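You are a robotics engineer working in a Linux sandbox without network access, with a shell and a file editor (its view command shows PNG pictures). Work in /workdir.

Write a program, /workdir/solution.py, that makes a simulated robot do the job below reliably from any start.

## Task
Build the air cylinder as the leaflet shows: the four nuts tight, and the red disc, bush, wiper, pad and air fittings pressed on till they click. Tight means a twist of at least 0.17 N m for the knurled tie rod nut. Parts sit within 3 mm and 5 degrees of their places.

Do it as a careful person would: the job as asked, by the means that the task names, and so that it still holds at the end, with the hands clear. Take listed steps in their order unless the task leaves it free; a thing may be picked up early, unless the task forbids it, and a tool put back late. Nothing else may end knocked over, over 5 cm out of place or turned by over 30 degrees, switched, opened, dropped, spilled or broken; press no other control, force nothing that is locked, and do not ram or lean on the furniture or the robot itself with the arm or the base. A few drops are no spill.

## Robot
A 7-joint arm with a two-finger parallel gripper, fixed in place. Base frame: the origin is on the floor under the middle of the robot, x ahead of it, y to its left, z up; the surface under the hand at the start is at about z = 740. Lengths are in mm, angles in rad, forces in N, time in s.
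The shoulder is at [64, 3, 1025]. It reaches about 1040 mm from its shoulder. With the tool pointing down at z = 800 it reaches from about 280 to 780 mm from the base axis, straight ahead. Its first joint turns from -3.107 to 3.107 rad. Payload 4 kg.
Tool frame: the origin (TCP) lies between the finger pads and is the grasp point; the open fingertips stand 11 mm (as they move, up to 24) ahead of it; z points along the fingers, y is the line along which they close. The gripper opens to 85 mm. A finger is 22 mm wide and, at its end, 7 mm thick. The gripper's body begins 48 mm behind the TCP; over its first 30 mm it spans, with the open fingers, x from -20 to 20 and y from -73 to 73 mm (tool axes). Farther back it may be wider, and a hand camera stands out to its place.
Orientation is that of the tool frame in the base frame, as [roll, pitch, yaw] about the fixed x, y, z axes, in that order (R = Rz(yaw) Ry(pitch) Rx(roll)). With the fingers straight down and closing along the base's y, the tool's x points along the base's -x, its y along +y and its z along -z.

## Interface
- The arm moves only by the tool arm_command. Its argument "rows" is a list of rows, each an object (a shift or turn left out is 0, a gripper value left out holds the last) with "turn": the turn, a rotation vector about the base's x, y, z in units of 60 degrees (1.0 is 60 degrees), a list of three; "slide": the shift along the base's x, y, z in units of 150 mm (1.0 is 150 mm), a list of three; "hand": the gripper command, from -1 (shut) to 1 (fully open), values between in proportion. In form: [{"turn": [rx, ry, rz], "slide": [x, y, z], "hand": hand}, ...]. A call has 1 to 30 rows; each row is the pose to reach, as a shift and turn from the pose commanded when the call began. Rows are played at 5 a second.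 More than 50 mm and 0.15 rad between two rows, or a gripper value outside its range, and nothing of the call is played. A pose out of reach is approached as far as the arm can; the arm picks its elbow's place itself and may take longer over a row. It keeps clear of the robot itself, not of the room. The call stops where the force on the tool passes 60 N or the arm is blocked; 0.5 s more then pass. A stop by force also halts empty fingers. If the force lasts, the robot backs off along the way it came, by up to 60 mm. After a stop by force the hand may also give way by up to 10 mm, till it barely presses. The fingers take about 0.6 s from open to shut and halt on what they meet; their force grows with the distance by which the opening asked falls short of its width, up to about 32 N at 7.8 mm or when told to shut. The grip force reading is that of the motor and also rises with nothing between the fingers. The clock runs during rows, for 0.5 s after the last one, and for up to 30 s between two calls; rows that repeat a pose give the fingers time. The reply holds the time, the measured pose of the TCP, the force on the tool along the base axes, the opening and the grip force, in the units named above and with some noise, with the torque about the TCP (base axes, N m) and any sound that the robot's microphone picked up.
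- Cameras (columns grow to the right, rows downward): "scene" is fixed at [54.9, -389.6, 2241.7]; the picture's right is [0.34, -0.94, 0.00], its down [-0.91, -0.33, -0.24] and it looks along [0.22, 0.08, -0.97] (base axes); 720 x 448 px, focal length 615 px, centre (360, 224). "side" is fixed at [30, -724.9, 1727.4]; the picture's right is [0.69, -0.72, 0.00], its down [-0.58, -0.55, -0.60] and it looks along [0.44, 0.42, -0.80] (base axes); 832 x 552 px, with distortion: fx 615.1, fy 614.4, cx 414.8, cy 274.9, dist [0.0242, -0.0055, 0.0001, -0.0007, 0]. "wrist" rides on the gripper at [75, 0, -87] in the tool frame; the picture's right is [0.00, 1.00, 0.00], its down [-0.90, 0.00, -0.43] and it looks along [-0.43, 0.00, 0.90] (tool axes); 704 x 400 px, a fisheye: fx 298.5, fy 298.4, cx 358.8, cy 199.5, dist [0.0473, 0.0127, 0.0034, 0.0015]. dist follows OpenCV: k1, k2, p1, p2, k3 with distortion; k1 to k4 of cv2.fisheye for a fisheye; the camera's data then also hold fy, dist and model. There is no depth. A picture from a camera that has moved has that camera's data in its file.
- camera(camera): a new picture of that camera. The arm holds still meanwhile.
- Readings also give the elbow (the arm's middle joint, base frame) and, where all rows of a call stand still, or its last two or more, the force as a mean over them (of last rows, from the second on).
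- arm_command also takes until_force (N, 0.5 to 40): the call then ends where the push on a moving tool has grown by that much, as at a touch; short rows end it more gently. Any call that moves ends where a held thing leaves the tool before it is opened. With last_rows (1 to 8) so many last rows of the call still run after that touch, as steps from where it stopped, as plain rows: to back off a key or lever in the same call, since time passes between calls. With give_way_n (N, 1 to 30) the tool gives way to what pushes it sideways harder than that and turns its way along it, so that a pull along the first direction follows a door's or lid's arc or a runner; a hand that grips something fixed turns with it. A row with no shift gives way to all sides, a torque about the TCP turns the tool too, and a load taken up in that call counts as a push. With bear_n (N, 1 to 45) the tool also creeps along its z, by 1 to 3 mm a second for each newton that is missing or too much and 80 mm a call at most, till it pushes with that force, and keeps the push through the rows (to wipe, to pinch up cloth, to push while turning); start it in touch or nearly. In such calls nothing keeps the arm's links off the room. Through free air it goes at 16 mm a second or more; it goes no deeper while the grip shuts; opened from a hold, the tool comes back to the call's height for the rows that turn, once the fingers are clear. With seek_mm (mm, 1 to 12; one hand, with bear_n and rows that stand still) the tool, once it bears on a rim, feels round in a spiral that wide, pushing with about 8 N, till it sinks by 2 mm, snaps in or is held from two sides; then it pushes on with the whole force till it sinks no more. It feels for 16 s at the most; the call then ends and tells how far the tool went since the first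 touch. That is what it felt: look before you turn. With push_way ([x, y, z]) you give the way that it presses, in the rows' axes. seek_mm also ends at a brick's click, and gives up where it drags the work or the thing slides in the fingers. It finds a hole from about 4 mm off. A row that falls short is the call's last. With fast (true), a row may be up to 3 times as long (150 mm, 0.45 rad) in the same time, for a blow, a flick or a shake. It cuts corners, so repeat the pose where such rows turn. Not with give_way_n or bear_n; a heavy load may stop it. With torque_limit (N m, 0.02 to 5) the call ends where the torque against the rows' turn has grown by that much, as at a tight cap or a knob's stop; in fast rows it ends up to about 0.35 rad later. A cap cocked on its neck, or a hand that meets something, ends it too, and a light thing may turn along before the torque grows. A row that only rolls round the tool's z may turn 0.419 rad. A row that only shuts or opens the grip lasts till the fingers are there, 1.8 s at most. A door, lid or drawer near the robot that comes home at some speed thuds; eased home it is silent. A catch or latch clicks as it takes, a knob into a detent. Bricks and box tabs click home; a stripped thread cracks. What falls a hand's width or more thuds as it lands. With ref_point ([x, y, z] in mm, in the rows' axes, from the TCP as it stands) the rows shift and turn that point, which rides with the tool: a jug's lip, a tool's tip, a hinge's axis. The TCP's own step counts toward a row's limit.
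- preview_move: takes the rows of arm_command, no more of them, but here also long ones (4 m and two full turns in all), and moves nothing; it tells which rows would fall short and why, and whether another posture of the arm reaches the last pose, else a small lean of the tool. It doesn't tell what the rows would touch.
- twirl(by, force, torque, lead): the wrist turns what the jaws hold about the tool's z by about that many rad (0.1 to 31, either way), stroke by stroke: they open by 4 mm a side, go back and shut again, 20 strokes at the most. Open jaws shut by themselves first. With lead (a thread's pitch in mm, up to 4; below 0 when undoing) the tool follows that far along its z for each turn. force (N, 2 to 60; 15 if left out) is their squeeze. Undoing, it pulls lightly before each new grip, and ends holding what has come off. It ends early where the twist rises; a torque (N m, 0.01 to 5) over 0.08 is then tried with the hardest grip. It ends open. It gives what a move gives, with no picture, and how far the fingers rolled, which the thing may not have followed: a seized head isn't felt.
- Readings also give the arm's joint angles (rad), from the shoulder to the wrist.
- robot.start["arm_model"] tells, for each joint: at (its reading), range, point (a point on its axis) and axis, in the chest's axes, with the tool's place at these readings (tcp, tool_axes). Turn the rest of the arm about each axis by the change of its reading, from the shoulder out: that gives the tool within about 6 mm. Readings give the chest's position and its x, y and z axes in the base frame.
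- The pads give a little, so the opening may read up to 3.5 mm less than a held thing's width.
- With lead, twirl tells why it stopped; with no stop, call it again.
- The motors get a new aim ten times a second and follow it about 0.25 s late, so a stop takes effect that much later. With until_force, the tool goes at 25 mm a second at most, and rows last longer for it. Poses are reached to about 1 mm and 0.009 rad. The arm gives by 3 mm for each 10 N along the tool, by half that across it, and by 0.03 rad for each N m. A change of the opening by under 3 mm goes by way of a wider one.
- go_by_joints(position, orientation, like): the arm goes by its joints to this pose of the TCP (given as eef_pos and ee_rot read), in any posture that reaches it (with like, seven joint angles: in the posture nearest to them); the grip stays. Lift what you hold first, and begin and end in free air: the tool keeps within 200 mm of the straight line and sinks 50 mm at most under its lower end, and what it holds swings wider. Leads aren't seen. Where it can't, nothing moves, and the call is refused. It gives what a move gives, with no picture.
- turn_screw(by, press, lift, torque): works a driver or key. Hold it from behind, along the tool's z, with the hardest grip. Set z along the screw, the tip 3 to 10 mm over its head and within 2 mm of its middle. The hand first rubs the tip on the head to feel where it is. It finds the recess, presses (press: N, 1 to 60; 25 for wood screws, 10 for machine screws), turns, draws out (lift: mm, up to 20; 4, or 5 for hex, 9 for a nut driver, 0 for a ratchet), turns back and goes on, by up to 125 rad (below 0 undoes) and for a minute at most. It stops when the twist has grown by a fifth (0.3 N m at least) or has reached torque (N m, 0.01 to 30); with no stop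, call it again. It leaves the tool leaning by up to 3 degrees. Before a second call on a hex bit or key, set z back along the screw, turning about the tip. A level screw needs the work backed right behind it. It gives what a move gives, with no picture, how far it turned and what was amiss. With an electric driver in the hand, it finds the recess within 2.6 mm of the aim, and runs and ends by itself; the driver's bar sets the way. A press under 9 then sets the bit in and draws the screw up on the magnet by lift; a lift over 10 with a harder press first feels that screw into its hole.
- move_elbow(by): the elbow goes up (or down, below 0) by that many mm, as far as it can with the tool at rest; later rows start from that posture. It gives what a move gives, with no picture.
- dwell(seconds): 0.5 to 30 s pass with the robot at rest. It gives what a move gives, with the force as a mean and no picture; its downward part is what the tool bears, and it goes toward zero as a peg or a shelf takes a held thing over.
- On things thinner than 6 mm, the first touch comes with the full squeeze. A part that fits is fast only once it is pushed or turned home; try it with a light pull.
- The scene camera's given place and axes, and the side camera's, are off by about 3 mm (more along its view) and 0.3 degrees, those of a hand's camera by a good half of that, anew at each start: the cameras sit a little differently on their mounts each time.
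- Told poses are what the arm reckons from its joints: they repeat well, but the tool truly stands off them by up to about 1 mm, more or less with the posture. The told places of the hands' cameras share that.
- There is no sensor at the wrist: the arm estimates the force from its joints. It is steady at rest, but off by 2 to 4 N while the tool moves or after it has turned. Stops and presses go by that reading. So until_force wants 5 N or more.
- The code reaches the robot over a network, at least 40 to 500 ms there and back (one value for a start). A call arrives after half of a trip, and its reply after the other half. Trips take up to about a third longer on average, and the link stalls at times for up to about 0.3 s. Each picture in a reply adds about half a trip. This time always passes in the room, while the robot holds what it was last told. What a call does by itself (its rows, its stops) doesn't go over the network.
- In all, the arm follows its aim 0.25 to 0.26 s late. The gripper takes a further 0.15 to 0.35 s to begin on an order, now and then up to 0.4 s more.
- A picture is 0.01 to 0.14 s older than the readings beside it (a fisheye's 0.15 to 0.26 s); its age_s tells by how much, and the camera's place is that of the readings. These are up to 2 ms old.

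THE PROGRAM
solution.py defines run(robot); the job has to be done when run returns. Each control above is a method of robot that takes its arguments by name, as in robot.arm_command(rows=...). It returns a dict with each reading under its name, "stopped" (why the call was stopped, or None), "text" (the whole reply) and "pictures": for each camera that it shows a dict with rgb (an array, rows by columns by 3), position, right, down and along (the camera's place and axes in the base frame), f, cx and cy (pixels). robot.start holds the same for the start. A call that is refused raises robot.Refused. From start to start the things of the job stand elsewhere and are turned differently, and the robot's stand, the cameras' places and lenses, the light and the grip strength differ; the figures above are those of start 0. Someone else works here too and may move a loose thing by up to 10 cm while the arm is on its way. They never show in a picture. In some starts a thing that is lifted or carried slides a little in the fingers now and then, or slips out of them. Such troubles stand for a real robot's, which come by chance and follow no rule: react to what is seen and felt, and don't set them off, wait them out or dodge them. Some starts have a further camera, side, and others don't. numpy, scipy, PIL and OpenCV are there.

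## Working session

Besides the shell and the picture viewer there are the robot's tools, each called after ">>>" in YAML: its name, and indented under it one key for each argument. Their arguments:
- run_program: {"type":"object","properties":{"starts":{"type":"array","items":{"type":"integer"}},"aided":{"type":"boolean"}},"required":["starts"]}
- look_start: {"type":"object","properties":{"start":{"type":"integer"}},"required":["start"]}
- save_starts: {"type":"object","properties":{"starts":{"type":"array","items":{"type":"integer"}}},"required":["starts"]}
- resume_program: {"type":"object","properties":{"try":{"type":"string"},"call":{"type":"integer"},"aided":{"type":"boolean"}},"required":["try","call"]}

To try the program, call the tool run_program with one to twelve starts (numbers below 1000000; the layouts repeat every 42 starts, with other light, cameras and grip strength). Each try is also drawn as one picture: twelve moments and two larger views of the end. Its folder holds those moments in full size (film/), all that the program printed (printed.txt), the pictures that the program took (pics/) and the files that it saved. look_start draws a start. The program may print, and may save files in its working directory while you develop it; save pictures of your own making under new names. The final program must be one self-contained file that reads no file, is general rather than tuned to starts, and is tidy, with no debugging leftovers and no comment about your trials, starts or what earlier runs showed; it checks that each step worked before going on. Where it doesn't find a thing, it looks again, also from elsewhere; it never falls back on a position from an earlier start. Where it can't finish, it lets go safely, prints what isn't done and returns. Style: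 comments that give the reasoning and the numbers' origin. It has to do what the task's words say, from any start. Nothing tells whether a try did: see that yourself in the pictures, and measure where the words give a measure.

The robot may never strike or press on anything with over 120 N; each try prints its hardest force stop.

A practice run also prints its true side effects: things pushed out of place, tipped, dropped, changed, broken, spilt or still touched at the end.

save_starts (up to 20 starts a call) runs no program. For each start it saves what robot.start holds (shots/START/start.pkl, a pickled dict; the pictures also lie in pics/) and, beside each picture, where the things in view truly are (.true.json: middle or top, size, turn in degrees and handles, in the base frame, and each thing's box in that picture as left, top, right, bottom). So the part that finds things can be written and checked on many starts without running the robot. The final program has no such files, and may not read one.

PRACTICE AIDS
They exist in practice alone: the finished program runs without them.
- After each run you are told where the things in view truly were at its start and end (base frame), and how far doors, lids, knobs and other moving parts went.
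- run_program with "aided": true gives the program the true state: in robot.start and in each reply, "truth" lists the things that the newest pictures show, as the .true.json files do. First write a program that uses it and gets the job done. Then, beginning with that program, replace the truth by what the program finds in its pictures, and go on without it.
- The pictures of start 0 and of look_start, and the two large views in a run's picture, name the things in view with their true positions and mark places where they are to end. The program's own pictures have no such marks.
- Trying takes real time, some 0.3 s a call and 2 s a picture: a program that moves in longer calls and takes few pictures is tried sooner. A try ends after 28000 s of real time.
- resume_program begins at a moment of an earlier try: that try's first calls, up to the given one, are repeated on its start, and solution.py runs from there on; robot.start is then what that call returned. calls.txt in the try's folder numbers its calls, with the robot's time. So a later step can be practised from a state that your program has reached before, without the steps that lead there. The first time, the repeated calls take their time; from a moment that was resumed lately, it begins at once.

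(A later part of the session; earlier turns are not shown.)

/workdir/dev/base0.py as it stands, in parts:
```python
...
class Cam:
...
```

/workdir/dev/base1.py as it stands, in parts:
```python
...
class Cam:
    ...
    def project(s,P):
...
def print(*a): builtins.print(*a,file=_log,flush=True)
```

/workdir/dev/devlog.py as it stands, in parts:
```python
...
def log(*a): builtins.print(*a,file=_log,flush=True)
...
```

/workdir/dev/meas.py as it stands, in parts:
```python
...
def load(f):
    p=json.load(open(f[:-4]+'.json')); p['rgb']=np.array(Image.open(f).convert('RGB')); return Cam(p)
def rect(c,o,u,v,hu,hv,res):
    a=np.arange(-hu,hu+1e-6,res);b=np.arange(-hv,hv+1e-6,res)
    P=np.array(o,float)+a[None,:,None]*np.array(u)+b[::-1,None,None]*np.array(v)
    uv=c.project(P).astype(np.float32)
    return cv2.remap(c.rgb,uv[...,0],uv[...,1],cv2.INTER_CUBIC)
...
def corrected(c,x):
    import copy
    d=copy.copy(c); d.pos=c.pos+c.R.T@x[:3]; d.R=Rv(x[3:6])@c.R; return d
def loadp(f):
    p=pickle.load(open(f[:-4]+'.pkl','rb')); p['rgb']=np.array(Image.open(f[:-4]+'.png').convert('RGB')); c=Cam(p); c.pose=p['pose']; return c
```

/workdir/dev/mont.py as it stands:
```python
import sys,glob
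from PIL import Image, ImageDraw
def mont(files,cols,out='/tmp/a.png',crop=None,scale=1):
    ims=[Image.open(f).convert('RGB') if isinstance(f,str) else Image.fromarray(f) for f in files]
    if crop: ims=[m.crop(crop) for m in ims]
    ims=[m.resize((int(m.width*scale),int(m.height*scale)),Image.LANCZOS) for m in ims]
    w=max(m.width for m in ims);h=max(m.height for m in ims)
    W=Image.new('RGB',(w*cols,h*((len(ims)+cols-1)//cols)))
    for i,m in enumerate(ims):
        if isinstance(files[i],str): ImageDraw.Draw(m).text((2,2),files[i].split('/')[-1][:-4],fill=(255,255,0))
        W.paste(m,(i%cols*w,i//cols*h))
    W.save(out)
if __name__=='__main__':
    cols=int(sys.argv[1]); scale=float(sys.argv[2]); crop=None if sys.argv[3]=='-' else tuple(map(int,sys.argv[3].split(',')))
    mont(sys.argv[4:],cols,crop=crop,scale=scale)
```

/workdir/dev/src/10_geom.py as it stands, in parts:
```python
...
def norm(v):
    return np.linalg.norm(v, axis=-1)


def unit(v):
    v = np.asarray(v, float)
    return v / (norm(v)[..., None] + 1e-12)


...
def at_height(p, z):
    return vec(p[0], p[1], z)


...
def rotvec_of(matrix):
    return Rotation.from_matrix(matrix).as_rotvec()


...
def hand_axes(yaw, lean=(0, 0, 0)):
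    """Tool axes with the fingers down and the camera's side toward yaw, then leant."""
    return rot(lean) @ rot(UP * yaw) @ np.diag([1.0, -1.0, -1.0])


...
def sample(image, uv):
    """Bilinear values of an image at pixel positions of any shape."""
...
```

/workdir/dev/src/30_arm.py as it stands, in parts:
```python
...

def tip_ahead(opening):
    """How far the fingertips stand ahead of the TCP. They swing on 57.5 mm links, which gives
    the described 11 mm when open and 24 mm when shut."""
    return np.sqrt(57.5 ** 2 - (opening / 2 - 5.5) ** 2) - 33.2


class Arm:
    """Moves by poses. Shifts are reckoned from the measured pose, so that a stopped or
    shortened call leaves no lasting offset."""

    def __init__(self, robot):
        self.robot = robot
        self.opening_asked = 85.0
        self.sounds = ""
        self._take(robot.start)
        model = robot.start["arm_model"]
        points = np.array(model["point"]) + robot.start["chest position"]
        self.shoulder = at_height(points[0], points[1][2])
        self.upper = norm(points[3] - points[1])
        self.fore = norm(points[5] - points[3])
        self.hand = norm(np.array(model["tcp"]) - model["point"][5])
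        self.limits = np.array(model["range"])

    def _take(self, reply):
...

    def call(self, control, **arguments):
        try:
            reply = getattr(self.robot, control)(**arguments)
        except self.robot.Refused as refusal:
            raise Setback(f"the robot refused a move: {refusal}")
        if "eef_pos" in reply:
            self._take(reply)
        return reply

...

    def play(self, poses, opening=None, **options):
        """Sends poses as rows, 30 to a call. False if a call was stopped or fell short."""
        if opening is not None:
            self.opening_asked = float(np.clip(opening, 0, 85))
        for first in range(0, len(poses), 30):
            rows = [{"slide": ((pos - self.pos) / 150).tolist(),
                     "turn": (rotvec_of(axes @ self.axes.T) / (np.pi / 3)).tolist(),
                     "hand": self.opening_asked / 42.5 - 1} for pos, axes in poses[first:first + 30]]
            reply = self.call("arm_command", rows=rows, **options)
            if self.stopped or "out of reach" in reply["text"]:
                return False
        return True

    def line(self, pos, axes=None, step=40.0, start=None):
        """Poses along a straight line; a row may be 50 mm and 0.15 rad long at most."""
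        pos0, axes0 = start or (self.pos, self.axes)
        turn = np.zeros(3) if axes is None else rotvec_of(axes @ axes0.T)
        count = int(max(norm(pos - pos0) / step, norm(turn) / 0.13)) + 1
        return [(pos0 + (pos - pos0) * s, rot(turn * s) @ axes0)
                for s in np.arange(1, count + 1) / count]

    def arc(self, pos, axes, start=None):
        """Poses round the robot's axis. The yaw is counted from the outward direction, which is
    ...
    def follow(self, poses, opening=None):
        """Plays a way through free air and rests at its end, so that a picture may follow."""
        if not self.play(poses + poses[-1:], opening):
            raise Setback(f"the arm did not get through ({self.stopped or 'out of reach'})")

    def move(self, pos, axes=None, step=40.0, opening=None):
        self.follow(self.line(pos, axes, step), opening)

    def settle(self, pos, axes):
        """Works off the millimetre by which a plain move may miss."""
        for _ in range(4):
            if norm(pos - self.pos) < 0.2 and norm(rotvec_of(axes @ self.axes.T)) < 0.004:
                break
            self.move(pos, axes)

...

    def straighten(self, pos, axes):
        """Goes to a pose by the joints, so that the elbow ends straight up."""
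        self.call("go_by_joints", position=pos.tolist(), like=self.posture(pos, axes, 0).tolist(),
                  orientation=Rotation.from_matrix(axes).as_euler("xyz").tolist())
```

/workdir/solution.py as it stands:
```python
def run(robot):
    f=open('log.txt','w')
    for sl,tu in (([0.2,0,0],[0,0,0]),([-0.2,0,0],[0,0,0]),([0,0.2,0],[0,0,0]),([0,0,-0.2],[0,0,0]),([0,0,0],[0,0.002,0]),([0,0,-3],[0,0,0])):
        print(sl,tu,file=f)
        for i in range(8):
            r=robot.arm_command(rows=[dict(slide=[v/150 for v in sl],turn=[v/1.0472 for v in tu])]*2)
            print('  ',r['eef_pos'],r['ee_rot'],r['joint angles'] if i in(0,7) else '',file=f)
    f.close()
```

View /tmp/a.png

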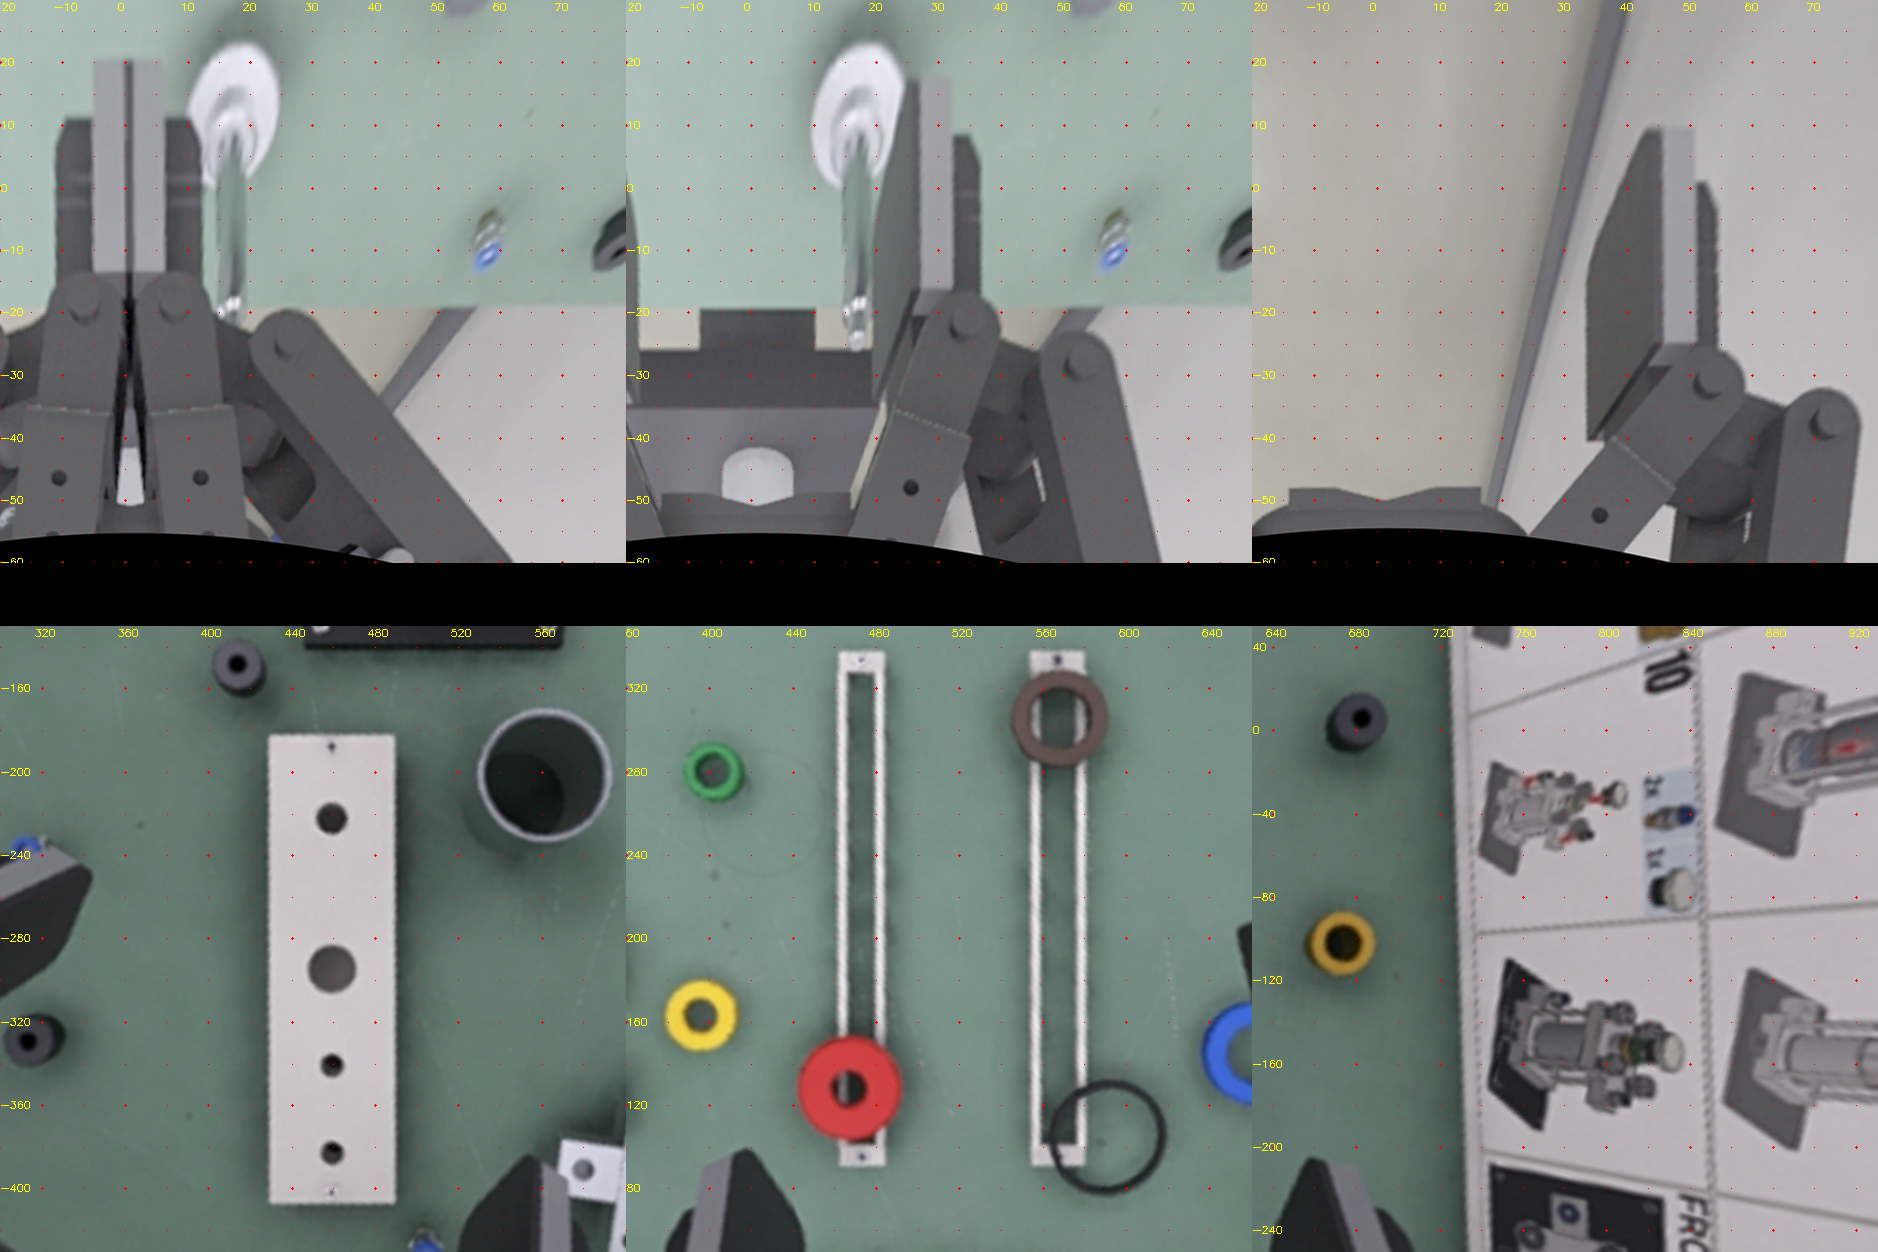

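```bash
cd /workdir/dev
cat > /tmp/t.py <<'E'
import sys; sys.path.insert(0,'/workdir/dev')
from meas import *
from collections import defaultdict
RR={'barrel seal':27,'piston seal':19,'sensor ring':18.5,'cushion ring':12.5,'cylinder barrel':26.5,'retaining disc':16,'knurled tie rod nut':8.5,'rod bush':11.5,'rod wiper ring':11,'pressure pad':10,'air fitting':4.5,'cylinder head':28,'piston rod':20}
A=defaultdict(list)
for s in range(32):
    st=pickle.load(open(f'../shots/{s}/start.pkl','rb')); c=Cam(st['pictures']['wrist'])
    L=np.log(c.rgb.astype(np.float32)+10); f=np.stack([L[...,0]-L[...,1],L[...,2]-L[...,1],L[...,1]],-1)
    m=(f[...,0]<-0.14)&(f[...,1]<0)&(f[...,2]>4); mat=np.median(f[m],0); A['mat'].append(mat); f-=mat
    A['matsd'].append(f[m].std(0))
    for t in json.load(open(f'../shots/{s}/pics/000_wrist.true.json'))['things']:
        if t['tilt']>2: continue
        p=np.array(t['centre']); p[2]=t['foot_top_z'][1] if t['name']!='piston rod' else 759
        if np.linalg.norm(p-c.pos)>560: continue
        uv=c.project(p)
        if uv[1]>235 or uv[1]<15: continue
        a=np.linspace(0,6.28,24); r=RR[t['name']]; best=None
        for dx in np.arange(-4,4.1,1):
            for dy in np.arange(-4,4.1,1):
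                uv=c.project(p+[dx,dy,0]+r*np.stack([np.cos(a),np.sin(a),0*a],1)).astype(np.float32)[None]
                v=cv2.remap(f,uv[...,0],uv[...,1],cv2.INTER_LINEAR)[0]; v=np.median(v,0); sc=np.linalg.norm(v*[1,1,0.3]) if 'cylinder b' not in t['name'] else v[2]
                if best is None or sc>best[0]: best=(sc,v)
        A[t['name']].append(best[1])
for n,v in A.items():
    v=np.array(v); print('%-20s'%n,len(v),np.median(v,0),v.min(0),v.max(0))
E
python3 /tmp/t.py
```

```text
mat                  32 [-0.17 -0.15  4.99] [-0.24 -0.2   4.75] [-0.15 -0.07  5.35]
matsd                32 [0.02 0.02 0.13] [0.01 0.01 0.1 ] [0.04 0.03 0.17]
piston seal          4 [-0.26  0.7  -0.29] [-0.27  0.57 -0.42] [-0.24  0.74 -0.17]
sensor ring          3 [ 0.29  0.03 -0.49] [ 0.29  0.02 -0.56] [ 0.31  0.04 -0.45]
cylinder barrel      12 [0.14 0.11 0.17] [0.12 0.09 0.03] [0.18 0.15 0.33]
retaining disc       19 [ 1.27  0.09 -0.67] [ 0.93  0.07 -0.77] [ 1.34  0.09 -0.51]
knurled tie rod nut  69 [ 0.16  0.15 -0.73] [ 0.12  0.08 -1.27] [ 0.19  0.18 -0.39]
rod wiper ring       13 [-0.46 -0.33 -0.01] [-0.5  -0.36 -0.27] [-0.41 -0.31  0.05]
pressure pad         22 [0.19 0.13 0.5 ] [0.15 0.09 0.23] [0.21 0.18 0.64]
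barrel seal          4 [ 0.09  0.05 -0.82] [ 0.06  0.03 -0.86] [ 0.11  0.07 -0.64]
rod bush             16 [ 0.37 -0.62 -0.03] [ 0.23 -0.79 -0.61] [ 0.39 -0.23  0.29]
air fitting          16 [-0.07  0.57 -0.28] [-0.14  0.45 -0.57] [-0.01  0.67 -0.16]
cushion ring         15 [ 0.27 -0.81  0.41] [ 0.2  -1.12  0.21] [ 0.33 -0.34  0.52]
piston rod           14 [0.18 0.15 0.37] [0.15 0.11 0.13] [0.2  0.17 0.49]
cylinder head        3 [0.18 0.14 0.44] [0.17 0.11 0.38] [0.2  0.15 0.46]
```

```bash
cd /workdir/dev; python3 - <<'E'
s=open('src/30_arm.py').read()
a=s.index('def tip_ahead'); b=s.index('class Arm')
s=s[:a]+s[b:]
s=s.replace('''    """Moves by poses. Shifts are reckoned from the measured pose, so that a stopped or
    shortened call leaves no lasting offset."""
''','''    """Moves by poses. Rows count from the commanded pose, which the robot doesn't tell; it is
    kept here as `aim`, and learnt anew from the readings after every stop."""
''')
s=s.replace('''        self._take(robot.start)
''','''        self._take(robot.start)
        self._forget_aim()
''')
s=s.replace('''    def call(self''','''    def _forget_aim(self):
        self.aim, self.aim_axes, self.agreed = self.pos, self.axes, 0

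    def _learn_aim(self):
        """Free moves end up to 0.6 mm off at random, so their running mean is the aim's error."""
        self.agreed = 1 if norm(self.pos - self.aim) > 1.6 else min(self.agreed + 1, 6)
        self.aim = self.aim + (self.pos - self.aim) / self.agreed
        self.aim_axes = rot(rotvec_of(self.axes @ self.aim_axes.T) / self.agreed) @ self.aim_axes

    def call(self''')
a=s.index('    def play'); b=s.index('    def line')
s=s[:a]+'''    def play(self, poses, opening=None, **options):
        """Sends poses as rows, 30 to a call. False if a call was stopped or fell short."""
        if opening is not None:
            self.opening_asked = float(np.clip(opening, 0, 85))
        for first in range(0, len(poses), 30):
            batch = poses[first:first + 30]
            rows = [{"slide": ((pos - self.aim) / 150).tolist(),
                     "turn": (rotvec_of(axes @ self.aim_axes.T) / (np.pi / 3)).tolist(),
                     "hand": self.opening_asked / 42.5 - 1} for pos, axes in batch]
            reply = self.call("arm_command", rows=rows, **options)
            self.aim, self.aim_axes = batch[-1]
            if self.stopped or "out of reach" in reply["text"] or "bear_n" in options:
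                self._forget_aim()
                return False
        return True

'''+s[b:]
s=s.replace("start or (self.pos, self.axes)","start or (self.aim, self.aim_axes)")
s=s.replace('''({self.stopped or 'out of reach'})")
''','''({self.stopped or 'out of reach'})")
        self._learn_aim()
''')
a=s.index('    def settle'); b=s.index('    def straighten')
s=s[:a]+'''    def settle(self, pos, axes, within=0.3):
        """The arm ignores steps under a millimetre and ends others a little off, so a pose is
        taken anew from 2 mm higher until it is hit closely enough sideways."""
        self.move(pos, axes)
        for attempt in range(8):
            if norm((pos - self.pos)[:2]) < within + 0.02 * attempt:
                break
            self.move(pos + UP * (2.0, 0.0, 1.5, -0.5)[attempt % 4], axes)

    def set_opening(self, opening):
        self.play([(self.aim, self.aim_axes)] * 2, opening)

    def touch(self, pos, force, step=5.0):
        """Moves toward pos at 25 mm/s or less; True if it met something on the way."""
        return not self.play(self.line(pos, step=step), until_force=force)

'''+s[b:]
s=s.rstrip()+"\n        self._forget_aim()\n\n\n"
open('src/30_arm.py','w').write(s)
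E
cat > src/20_view.py <<'E'
def tip_ahead(opening):
    """How far the fingertips stand ahead of the TCP. They swing on 57.5 mm links, which gives
    the described 11 mm when open and 24 mm when shut."""
    return np.sqrt(57.5 ** 2 - (opening / 2 - 5.5) ** 2) - 33.2


def finger_prisms(opening):
    """The gripper's pieces as (half width in x, outline in y and z), measured in the hand
    camera's pictures: pad, its backing, inner link, middle joint, outer link; then the palm."""
    y, z = opening / 2, tip_ahead(opening)
    one_side = [
        (11.0, [(y, z), (y + 7, z), (y + 7, z - 38), (y, z - 38)]),
        (8.0, [(y + 7, z - 9), (y + 13, z - 11), (y + 13, z - 38), (y + 7, z - 38)]),
        (14.0, [(y, z - 38), (y + 13, z - 37), (22, -72), (8, -66)]),
        (8.0, [(y + 10, z - 42), (y + 28, z - 45), (y + 28, z - 62), (y + 4, z - 62)]),
        (14.0, [(y + 20, z - 44), (y + 32, z - 45), (71, -78), (56, -78)])]
    prisms = [(w, np.array(o) * [side, 1]) for w, o in one_side for side in (1, -1)]
    return prisms + [(20.0, vec((-25, -52), (25, -52), (40, -78), (-40, -78)))]


def ramp(x, zero, one):
    return np.clip((x - zero) / (one - zero), 0, 1)


class View:
    """A picture of the hand camera (a fisheye) with its place, and the colours in it."""

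    def __init__(self, picture, tool_pos, tool_axes, opening, mount):
        self.rgb = np.asarray(picture["rgb"], np.float32)
        self.focal = vec(picture["f"], picture["fy"])
        self.centre = vec(picture["cx"], picture["cy"])
        self.lens = np.r_[picture["dist"][::-1], 1.0]
        u, _, vt = np.linalg.svd(np.array([picture[k] for k in ("right", "down", "along")]).T)
        self.told = np.array(picture["position"], float), u @ vt
        self.tool_pos, self.tool_axes = tool_pos, tool_axes
        self.remount(mount)
        self.clear = self._outside_gripper(opening)
        self._colours = {}

    def remount(self, mount):
        """Corrects the told place by a shift and a turn in the camera's own axes."""
        self.pos = self.told[0] + self.told[1] @ mount[:3]
        self.axes = self.told[1] @ rot(mount[3:])

    def project(self, points):
        q = (points - self.pos) @ self.axes
        off = np.hypot(q[..., 0], q[..., 1]) + 1e-9
        angle = np.minimum(np.arctan2(off, q[..., 2]), 1.5)
        scale = angle * np.polyval(self.lens, angle * angle) / off
        return q[..., :2] * scale[..., None] * self.focal + self.centre

    def sees(self, uv):
        return sample(self.clear, uv)

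    def _outside_gripper(self, opening):
        mask = np.zeros(self.rgb.shape[:2], np.uint8)
        cv2.circle(mask, tuple(int(c) for c in self.centre), 345, 1, -1)  # the lens' bright disc
        mask[:2] = mask[-2:] = mask[:, :2] = mask[:, -2:] = 0
        for half, outline in finger_prisms(opening):
            corners = vec(*[(x, y, z) for x in (half, -half) for y, z in outline])
            uv = self.project(self.tool_pos + corners @ self.tool_axes.T)
            cv2.fillConvexPoly(mask, cv2.convexHull(np.round(uv).astype(np.int32)), 0)
        return cv2.erode(mask, np.ones((5, 5), np.uint8)).astype(np.float32)

    def colour(self, name):
        """How much (0 to 1) each pixel is of that colour. Light and colour cast vary, so the
        log ratios of red and blue to green, and log brightness, count from the green mat's."""
        if not self._colours:
            r, g, b = cv2.split(np.log(cv2.GaussianBlur(self.rgb, (0, 0), 0.6) + 10))
            tones = np.stack([r - g, b - g, g])
            greenish = (tones[0] < -0.11) & (tones[1] < 0) & (g > 4) & (self.clear > 0)
            mat = np.median(tones[:, greenish], 1) if greenish.sum() > 500 else vec(-.17, -.15, 5)
            self._colours["tones"] = tones - mat[:, None, None].astype(np.float32)
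        if name not in self._colours:
            self._colours[name] = COLOURS[name](*self._colours["tones"]).astype(np.float32)
        return self._colours[name]


def greyness(r, b):
    return ramp(r + b, 0.08, 0.2) * ramp(abs(r - b - 0.03), 0.24, 0.14)


# Typical (red, blue, brightness) against the mat: black (.16, .15, -.7), metal and white (.18,
# .14, .4), blue (-.2, .6), brown (.29, .03, -.5), red (1.2, .1), yellow and brass (.3, -.7),
# green (-.46, -.33). The ramps lie about half way between neighbours.
COLOURS = {
    "mat": lambda r, b, v: ramp(np.hypot(r, b), 0.16, 0.08) * ramp(v, -0.9, -0.6),
    "black": lambda r, b, v: np.maximum(greyness(r, b) * ramp(v, -0.15, -0.45),
                                        ramp(v, -0.5, -0.8) * ramp(abs(r - b), 0.24, 0.14)),
    "light": lambda r, b, v: greyness(r, b) * ramp(v, -0.35, -0.05),
    "grey": lambda r, b, v: greyness(r, b),
    "blue": lambda r, b, v: ramp(b - r, 0.18, 0.5),
    "brown": lambda r, b, v: (ramp(r - b, 0.09, 0.19) * ramp(v, -0.05, -0.3) * ramp(r, 0.6, 0.45)
                              * ramp(b, -0.2, -0.1)),
    "red": lambda r, b, v: ramp(r, 0.4, 0.75) * ramp(b, -0.35, -0.2),
    "yellow": lambda r, b, v: ramp(r - b, 0.2, 0.45) * ramp(b, -0.05, -0.2),
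    "green": lambda r, b, v: ramp(r, -0.1, -0.3) * ramp(b, -0.05, -0.18),
}


E
cat > src/40_fixture.py <<'E'
# ---------------------------------------------------------------------------------------------
# The fixture, and the hand camera's true place
# ---------------------------------------------------------------------------------------------

class Pose:
    def __init__(self, pos, axes=np.eye(3)):
        self.pos, self.axes = np.asarray(pos, float), axes

    def out(self, points):
        """From this frame to the outer one."""
        return np.asarray(points, float) @ self.axes.T + self.pos

    def into(self, points):
        return (points - self.pos) @ self.axes

    def __mul__(self, inner):
        return Pose(self.out(inner.pos), self.axes @ inner.axes)

    def inverse(self):
        return Pose(-self.pos @ self.axes, self.axes.T)

    @property
    def axis(self):
        return self.axes[:, 2]


# The fixture's frame has its origin on the bench under the cylinder's axis and y toward the base's
# port. Its measures, like those of the parts, were triangulated from close pictures.
SCREWS = vec(*[(x, y, 12.0) for x in (56, -56) for y in (76, -76)])


def find_screw(view, near, reach):
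    """Pixel of the bright ring of a screw head (8 mm, with a 3.4 mm socket), or None."""
    res = 0.25
    span = np.arange(-reach - 7, reach + 7.01, res)
    grid = near + np.stack([*np.meshgrid(span, span), np.zeros((len(span),) * 2)], -1)
    r = np.hypot(*np.mgrid[-28:29, -28:29]) * res
    ring = cv2.GaussianBlur(((r > 1.7) & (r < 4)).astype(np.float32), (0, 0), 3)
    match = cv2.matchTemplate(sample(view.rgb, view.project(grid)).mean(2), ring,
                              cv2.TM_CCOEFF_NORMED)
    _, best, _, (col, row) = cv2.minMaxLoc(match)
    labels, _ = ndimage.label(match > best - 0.05)
    row, col = ndimage.center_of_mass((match - best + 0.05) * (labels == labels[row, col]))
    uv = view.project(near + vec(col * res - reach, row * res - reach, 0))
    return uv if best > 0.82 and view.sees(uv) > 0.5 else None


def calibrate(views, fixture, mount, height_known):
    """Fits the fixture's pose and the camera's mount to the plate's screws in several views."""
    x = np.r_[fixture.pos, rotvec_of(fixture.axes), mount]
    start = np.r_[fixture.pos, 0, 0, x[5], np.zeros(6)]
    # Spreads of what is known beforehand; the mount's are those of the robot's description.
    spread = vec(20, 20, 0.02 if height_known else 2, 0.002, 0.002, 1, 3, 3, 3, *[0.004] * 3)
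    for reach in (10, 3):
        found = []
        for view in views:
            view.remount(x[6:])
            for screw in SCREWS:
                uv = find_screw(view, Pose(x[:3], rot(x[3:6])).out(screw), reach)
                if uv is not None:
                    found.append((view, screw, uv))

        def misses(x):
            for view in views:
                view.remount(x[6:])
            pose = Pose(x[:3], rot(x[3:6]))
            pixels = [(view.project(pose.out(screw)) - uv) / 0.25 for view, screw, uv in found]
            return np.concatenate(pixels + [(x - start) / spread])

        fit = least_squares(misses, x, loss="soft_l1", x_scale=np.minimum(spread, 1))
        x = fit.x
    good = int((norm(fit.fun[:-12].reshape(-1, 2)) < 3).sum())
    log('calib', x[:3], x[3:6]*1000, x[6:9], x[9:]*1000, good, len(found), fit.fun[:-12].std()/4)  # DEV
    return Pose(x[:3], rot(x[3:6])), x[6:], good


E
cat > e5.py <<'E'
MOUNT=np.zeros(6)
def look(a): return View(a.call('camera',camera='wrist')['pictures']['wrist'],a.pos,a.axes,a.opening,MOUNT)
def run(robot):
    global MOUNT
    a=Arm(robot)
    T=robot.start['truth']
    F=Pose([506,-58,740])
    a.straighten(vec(450,-58,1050),hand_axes(0))
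    a.follow(a.arc(vec(506,-58,930),hand_axes(-2.7)))
    views=[]
    for y in (-2.7,-1.57,0,1.57,2.7):
        a.follow(a.arc(vec(506,-58,915),hand_axes(y))); views.append(look(a))
    F,MOUNT,n=calibrate(views,F,MOUNT,False)
    a.follow(a.arc(F.out([0,62,175]),hand_axes(1.57)),0)
    a.move(F.out([0,62,32+24+8]))
    a.touch(F.out([0,62,32+24-5]),6,2)
    z=a.pos[2]-24; look(a)
    a.move(a.pos+[0,0,8]); a.move(F.out([0,62,175])); a.move(F.out([0,105,175])); a.move(F.out([0,105,32]));a.touch(F.out([0,105,19]),6,2)
    log('lug',z,'bench',a.pos[2]-24)
    F.pos[2]=a.pos[2]-24
    a.move(a.pos+[0,0,8]); a.move(F.out([0,105,200]),opening=85)
    F,MOUNT,n=calibrate(views,F,MOUNT,True)
    def view(target,dist,yaw,tilt):
        R=hand_axes(yaw)@rot([0,tilt,0]); p=np.array(target)-R@unit([-0.43,0,0.9])*dist-R@[75,0,-87]
        a.follow(a.arc(at_height(p,950),R)); a.move(p); v=look(a); a.move(at_height(p,950)); return v
    v2=[view(F.out([0,0,50]),260,y,t) for y,t in ((1.57,0.45),(1.57,-0.45),(-1.57,0.45),(-1.57,-0.45))]
    calibrate(views+v2,F,MOUNT,False)
    calibrate(views+v2,F,MOUNT,True)
    pickle.dump((F.pos,F.axes,MOUNT),open('cal.pkl','wb'))
    view([622,-397,758],190,-2.3,-0.65)
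    view([622,-397,758],170,-2.3,0.3)
    view([315,-329,745],160,-1.57,-0.6)
    view([317,-239,745],170,-1.57,-0.6)
    view([371,-54,790],200,1.57,-0.6)
    view([335,190,745],170,1.57,-0.65)
E
cat src/*.py devlog.py e5.py > ../solution.py
```

```text
(no output)
```

>>> run_program:
  starts: [22]
  aided: true

```text
start 22: the program crashed; ended at 96 s after 44 calls; force stops 0; side effects: none; picture: runs/008_start22/film.png
truly, at the start (base frame, mm): barrel seal middle [594.0, 104.0, 746.0], turned -91.0 degrees; piston rod middle [371.0, -54.0, 808.0], turned 90.0 degrees; piston seal middle [665.0, 145.0, 744.0], turned -87.0 degrees; sensor ring middle [570.0, 305.0, 751.0], turned -90.0 degrees; cushion ring middle [397.0, 163.0, 743.0], turned -103.0 degrees; cylinder barrel middle [552.0, -211.0, 772.0], turned -19.0 degrees; cylinder head middle [622.0, -397.0, 758.0], turned 171.0 degrees; retaining disc middle [470.0, 130.0, 752.0], turned -93.0 degrees; knurled tie rod nut middle [675.0, -3.0, 751.0], turned 165.0 degrees; knurled tie rod nut middle [315.0, -329.0, 751.0], turned -80.0 degrees; knurled tie rod nut middle [347.0, 122.0, 751.0], turned 80.0 degrees; knurled tie rod nut middle [415.0, -150.0, 751.0], turned 90.0 degrees; rod bush middle [667.0, -104.0, 752.0], turned 139.0 degrees; rod wiper ring middle [403.0, 281.0, 744.0], turned -113.0 degrees; pressure pad middle [335.0, 190.0, 752.0], turned 178.0 degrees; air fitting middle [317.0, -239.0, 755.0], turned -15.0 degrees
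truly, at the end (base frame, mm): barrel seal middle [594.0, 104.0, 746.0], turned -91.0 degrees; piston rod middle [371.0, -54.0, 808.0], turned 90.0 degrees; piston seal middle [665.0, 145.0, 744.0], turned -87.0 degrees; sensor ring middle [570.0, 305.0, 751.0], turned -90.0 degrees; cushion ring middle [397.0, 163.0, 743.0], turned -103.0 degrees; cylinder barrel middle [552.0, -211.0, 772.0], turned -19.0 degrees; cylinder head middle [622.0, -397.0, 758.0], turned 171.0 degrees; retaining disc middle [470.0, 130.0, 752.0], turned -93.0 degrees; knurled tie rod nut middle [675.0, -3.0, 751.0], turned 165.0 degrees; knurled tie rod nut middle [315.0, -329.0, 751.0], turned -80.0 degrees; knurled tie rod nut middle [347.0, 122.0, 751.0], turned 80.0 degrees; knurled tie rod nut middle [415.0, -150.0, 751.0], turned 90.0 degrees; rod bush middle [667.0, -104.0, 752.0], turned 139.0 degrees; rod wiper ring middle [403.0, 281.0, 744.0], turned -113.0 degrees; pressure pad middle [335.0, 190.0, 752.0], turned 178.0 degrees; air fitting middle [317.0, -239.0, 755.0], turned -15.0 degrees
Traceback (most recent call last):
  File "solution.py", line 455, in run
    view([622,-397,758],170,-2.3,0.3)
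    ~~~~^^^^^^^^^^^^^^^^^^^^^^^^^^^^^
  File "solution.py", line 449, in view
    a.follow(a.arc(at_height(p,950),R)); a.move(p); v=look(a); a.move(at_height(p,950)); return v
    ~~~~~~~~^^^^^^^^^^^^^^^^^^^^^^^^^^^
  File "solution.py", line 301, in follow
    raise Setback(f"the arm did not get through ({self.stopped or 'out of reach'})")
<run_path>.Setback: the arm did not get through (out of reach)
```

```bash
cd /workdir; grep -E "calib|lug|until" runs/008*/log.txt | cut -c1-250; python3 dev/mont.py 3 2.4 230,70,490,300 $(ls runs/008*/p0*.png | tail -6)
```

```text
calib [509.56 -50.9  740.29] [0.01 0.92 0.43] [ 0.71  0.08 -0.26] [-2.47  1.58  0.5 ] 20 20 0.17315980891757127
  #15 7 {'until_force': 6} [509.7, 11.3, 796.1] yaw 1.569 lean 0.000 0.004 F [-1.2, -0.9, -0.7] o 0.0 16.1 q3 -0.459 t 41.5 stopped in row 7: the force on the tool changed by as much as was asked; the commanded pose now lies on the row's line, as far
  #21 7 {'until_force': 6} [509.6, 53.8, 764.3] yaw 1.569 lean 0.000 0.004 F [-0.8, 0.8, 1.4] o 0.0 15.9 q3 -0.415 t 51.5 stopped in row 7: the force on the tool changed by as much as was asked; the commanded pose now lies on the row's line, as far a
lug 772.1 bench 740.3
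calib [509.56 -50.9  740.3 ] [0.02 0.93 0.43] [ 0.71  0.08 -0.27] [-2.48  1.57  0.5 ] 20 20 0.17313788002983613
calib [509.54 -50.89 740.89] [0.3  1.28 0.17] [ 0.61  0.34 -0.71] [-2.12  1.86  1.26] 32 32 0.16922963821738574
calib [509.54 -50.89 740.3 ] [0.35 1.26 0.23] [ 0.65 -0.7  -0.3 ] [-5.11  1.7   1.19] 32 32 0.18086316553781404
```

View /tmp/a.png

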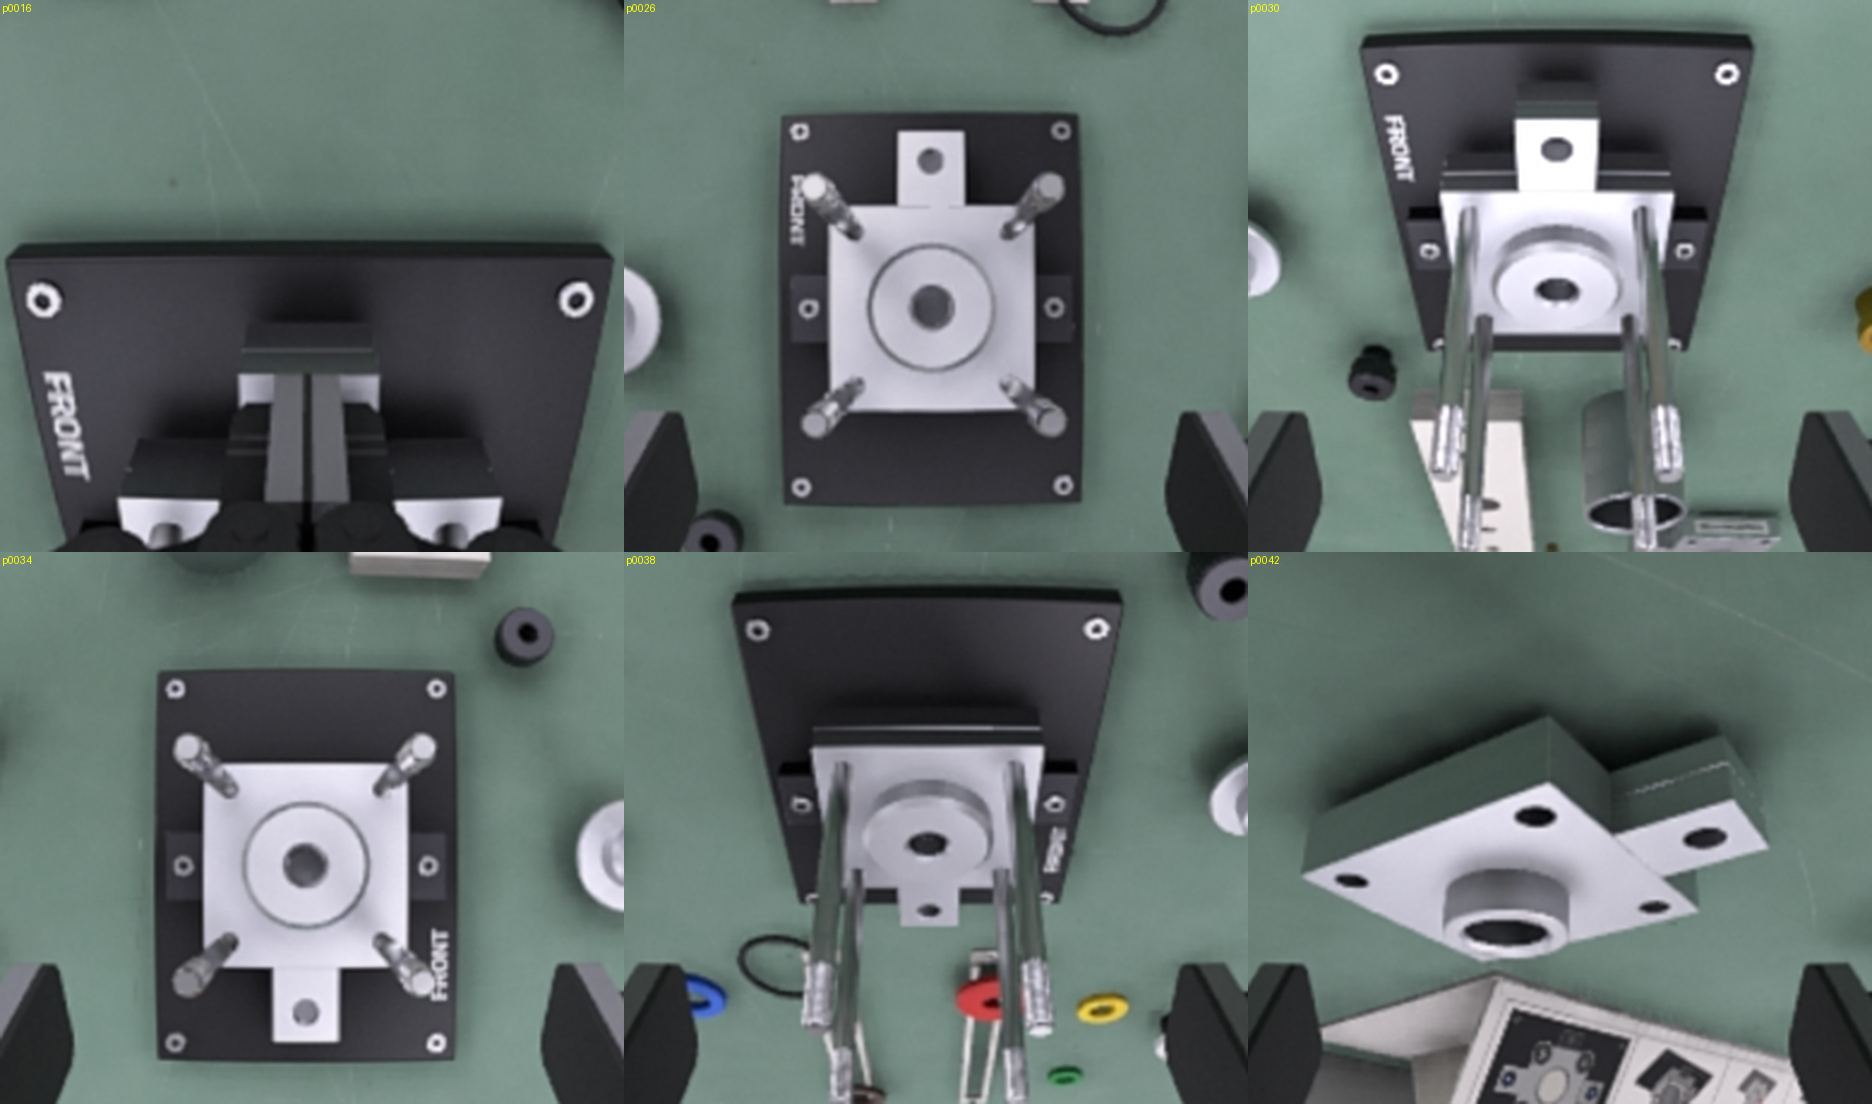

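```bash
cd /workdir/dev; grep until ../runs/008*/log.txt | head -1 | cut -c130-; sed -i 's/(x, y, 12.0) for x/(x, y, 12.6) for x/' src/40_fixture.py; cat > e6.py <<'E'
MOUNT=vec(0.61,0.34,-0.71,-0.00212,0.00186,0.00126)
def look(a): return View(a.call('camera',camera='wrist')['pictures']['wrist'],a.pos,a.axes,a.opening,MOUNT)
def run(robot):
    log(list(robot.start))
    if 'arm_model' not in robot.start or 'eef_pos' not in robot.start:
        robot.start['arm_model']=pickle.load(open('/workdir/shots/22/start.pkl','rb'))['arm_model']
    a=Arm(robot)
    def view(target,dist,yaw,tilt):
        R=hand_axes(yaw)@rot([0,tilt,0]); p=np.array(target)-R@unit([-0.43,0,0.9])*dist-R@[75,0,-87]
        a.follow(a.arc(at_height(p,950),R)); a.move(p); v=look(a); a.move(at_height(p,950)); return v
    view([622,-397,758],170,0,0.3)
    view([315,-329,745],160,-1.57,-0.6)
    view([317,-239,745],170,-1.57,-0.6)
    view([667,-104,745],160,-1.2,-0.5)
    view([371,-54,790],200,1.57,-0.6)
    view([335,190,745],170,1.57,-0.65)
E
cat src/*.py devlog.py e6.py > ../solution.py
```

```text
ed in row 7: the force on the tool changed by as much as was asked; the commanded pose now lies on the row's line, as far along as the tool got 
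```

>>> resume_program:
  try: "runs/008_start22"
  call: 43

```text
start 22: the program crashed; ended at 125 s after 13 calls; force stops 0; side effects: none; picture: runs/009_start22/film.png
truly, at the start (base frame, mm): barrel seal middle [594.0, 104.0, 746.0], turned -91.0 degrees; piston rod middle [371.0, -54.0, 808.0], turned 90.0 degrees; piston seal middle [665.0, 145.0, 744.0], turned -87.0 degrees; sensor ring middle [570.0, 305.0, 751.0], turned -90.0 degrees; cushion ring middle [397.0, 163.0, 743.0], turned -103.0 degrees; cylinder barrel middle [552.0, -211.0, 772.0], turned -19.0 degrees; cylinder head middle [622.0, -397.0, 758.0], turned 171.0 degrees; retaining disc middle [470.0, 130.0, 752.0], turned -93.0 degrees; knurled tie rod nut middle [675.0, -3.0, 751.0], turned 165.0 degrees; knurled tie rod nut middle [315.0, -329.0, 751.0], turned -80.0 degrees; knurled tie rod nut middle [347.0, 122.0, 751.0], turned 80.0 degrees; knurled tie rod nut middle [415.0, -150.0, 751.0], turned 90.0 degrees; rod bush middle [667.0, -104.0, 752.0], turned 139.0 degrees; rod wiper ring middle [403.0, 281.0, 744.0], turned -113.0 degrees; pressure pad middle [335.0, 190.0, 752.0], turned 178.0 degrees; air fitting middle [317.0, -239.0, 755.0], turned -15.0 degrees
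truly, at the end (base frame, mm): barrel seal middle [594.0, 104.0, 746.0], turned -91.0 degrees; piston rod middle [371.0, -54.0, 808.0], turned 90.0 degrees; piston seal middle [665.0, 145.0, 744.0], turned -87.0 degrees; sensor ring middle [570.0, 305.0, 751.0], turned -90.0 degrees; cushion ring middle [397.0, 163.0, 743.0], turned -103.0 degrees; cylinder barrel middle [552.0, -211.0, 772.0], turned -19.0 degrees; cylinder head middle [622.0, -397.0, 758.0], turned 171.0 degrees; retaining disc middle [470.0, 130.0, 752.0], turned -93.0 degrees; knurled tie rod nut middle [675.0, -3.0, 751.0], turned 165.0 degrees; knurled tie rod nut middle [315.0, -329.0, 751.0], turned -80.0 degrees; knurled tie rod nut middle [347.0, 122.0, 751.0], turned 80.0 degrees; knurled tie rod nut middle [415.0, -150.0, 751.0], turned 90.0 degrees; rod bush middle [667.0, -104.0, 752.0], turned 139.0 degrees; rod wiper ring middle [403.0, 281.0, 744.0], turned -113.0 degrees; pressure pad middle [335.0, 190.0, 752.0], turned 178.0 degrees; air fitting middle [317.0, -239.0, 755.0], turned -15.0 degrees
Traceback (most recent call last):
  File "solution.py", line 438, in run
    view([667,-104,745],160,-1.2,-0.5)
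    ~~~~^^^^^^^^^^^^^^^^^^^^^^^^^^^^^^
  File "solution.py", line 434, in view
    a.follow(a.arc(at_height(p,950),R)); a.move(p); v=look(a); a.move(at_height(p,950)); return v
    ~~~~~~~~^^^^^^^^^^^^^^^^^^^^^^^^^^^
  File "solution.py", line 301, in follow
    raise Setback(f"the arm did not get through ({self.stopped or 'out of reach'})")
<run_path>.Setback: the arm did not get through (out of reach)
```

```bash
cd /workdir/dev; head -1 ../runs/009*/log.txt; cat > /tmp/t.py <<'E'
import sys; sys.path.insert(0,'/workdir/dev')
from meas import *
from mont import mont
M=np.array([0.61,0.34,-0.71,0.00212,-0.00186,-0.00126])
C=[corrected(loadp(f),M) for f in sorted(glob.glob('/workdir/runs/009*/p0*.png'))]
h=corrected(loadp('/workdir/runs/008_start22/p0042.png'),M)
ims=[]
for c,p in ((C[1],(315,-329)),(C[2],(317,-239)),(C[3],(667,-104)),(C[5],(335,190))):
    o=np.array([*p,752.5]); w=unit(np.cross(c.pos-o,[0,0,1])); c.rgb=(255*(c.rgb/255.)**0.7).astype(np.uint8)
    ims.append(grid(rect(c,o,w,[0,0,1],24,24,0.1),24,24,0.1,o=(0,12))); print(np.degrees(np.arcsin(unit(c.pos-o)[2])))
a=np.radians(171); u=np.array([np.cos(a),np.sin(a),0]); v=np.cross([0,0,1],u); o=np.array([622,-397,0])-15*u
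ims.append(grid(rect(C[0],o+[0,0,764.5]+15*u,u,v,60,60,0.25),60,60,0.25,o=(15,0)))
ims.append(grid(rect(h,o+[0,0,764.5]+15*u,u,v,60,60,0.25),60,60,0.25,o=(15,0)))
ims.append(grid(rect(C[0],o+[0,0,776.5],u,v,24,24,0.1),24,24,0.1))
c=C[4];o=np.array([371,-54,810.5]); w=unit(np.cross(c.pos-o,[0,0,1]))
ims.append(grid(rect(c,o,w,[0,0,1],30,72,0.3),30,72,0.3,o=(0,70)))
mont(ims,4)
E
python3 /tmp/t.py
```

```text
['stopped', 'text', 'time_s', 'eef_pos', 'ee_rot', 'contact_force', 'torque', 'opening', 'grip_force', 'joint angles', 'elbow', "joints allow a turn about the tool's z of", 'chest position', 'chest axes', 'pictures', 'arm_model']Traceback (most recent call last):
  File "/tmp/t.py", line 8, in <module>
    for c,p in ((C[1],(315,-329)),(C[2],(317,-239)),(C[3],(667,-104)),(C[5],(335,190))):
                                                     ~^^^
IndexError: list index out of range
```

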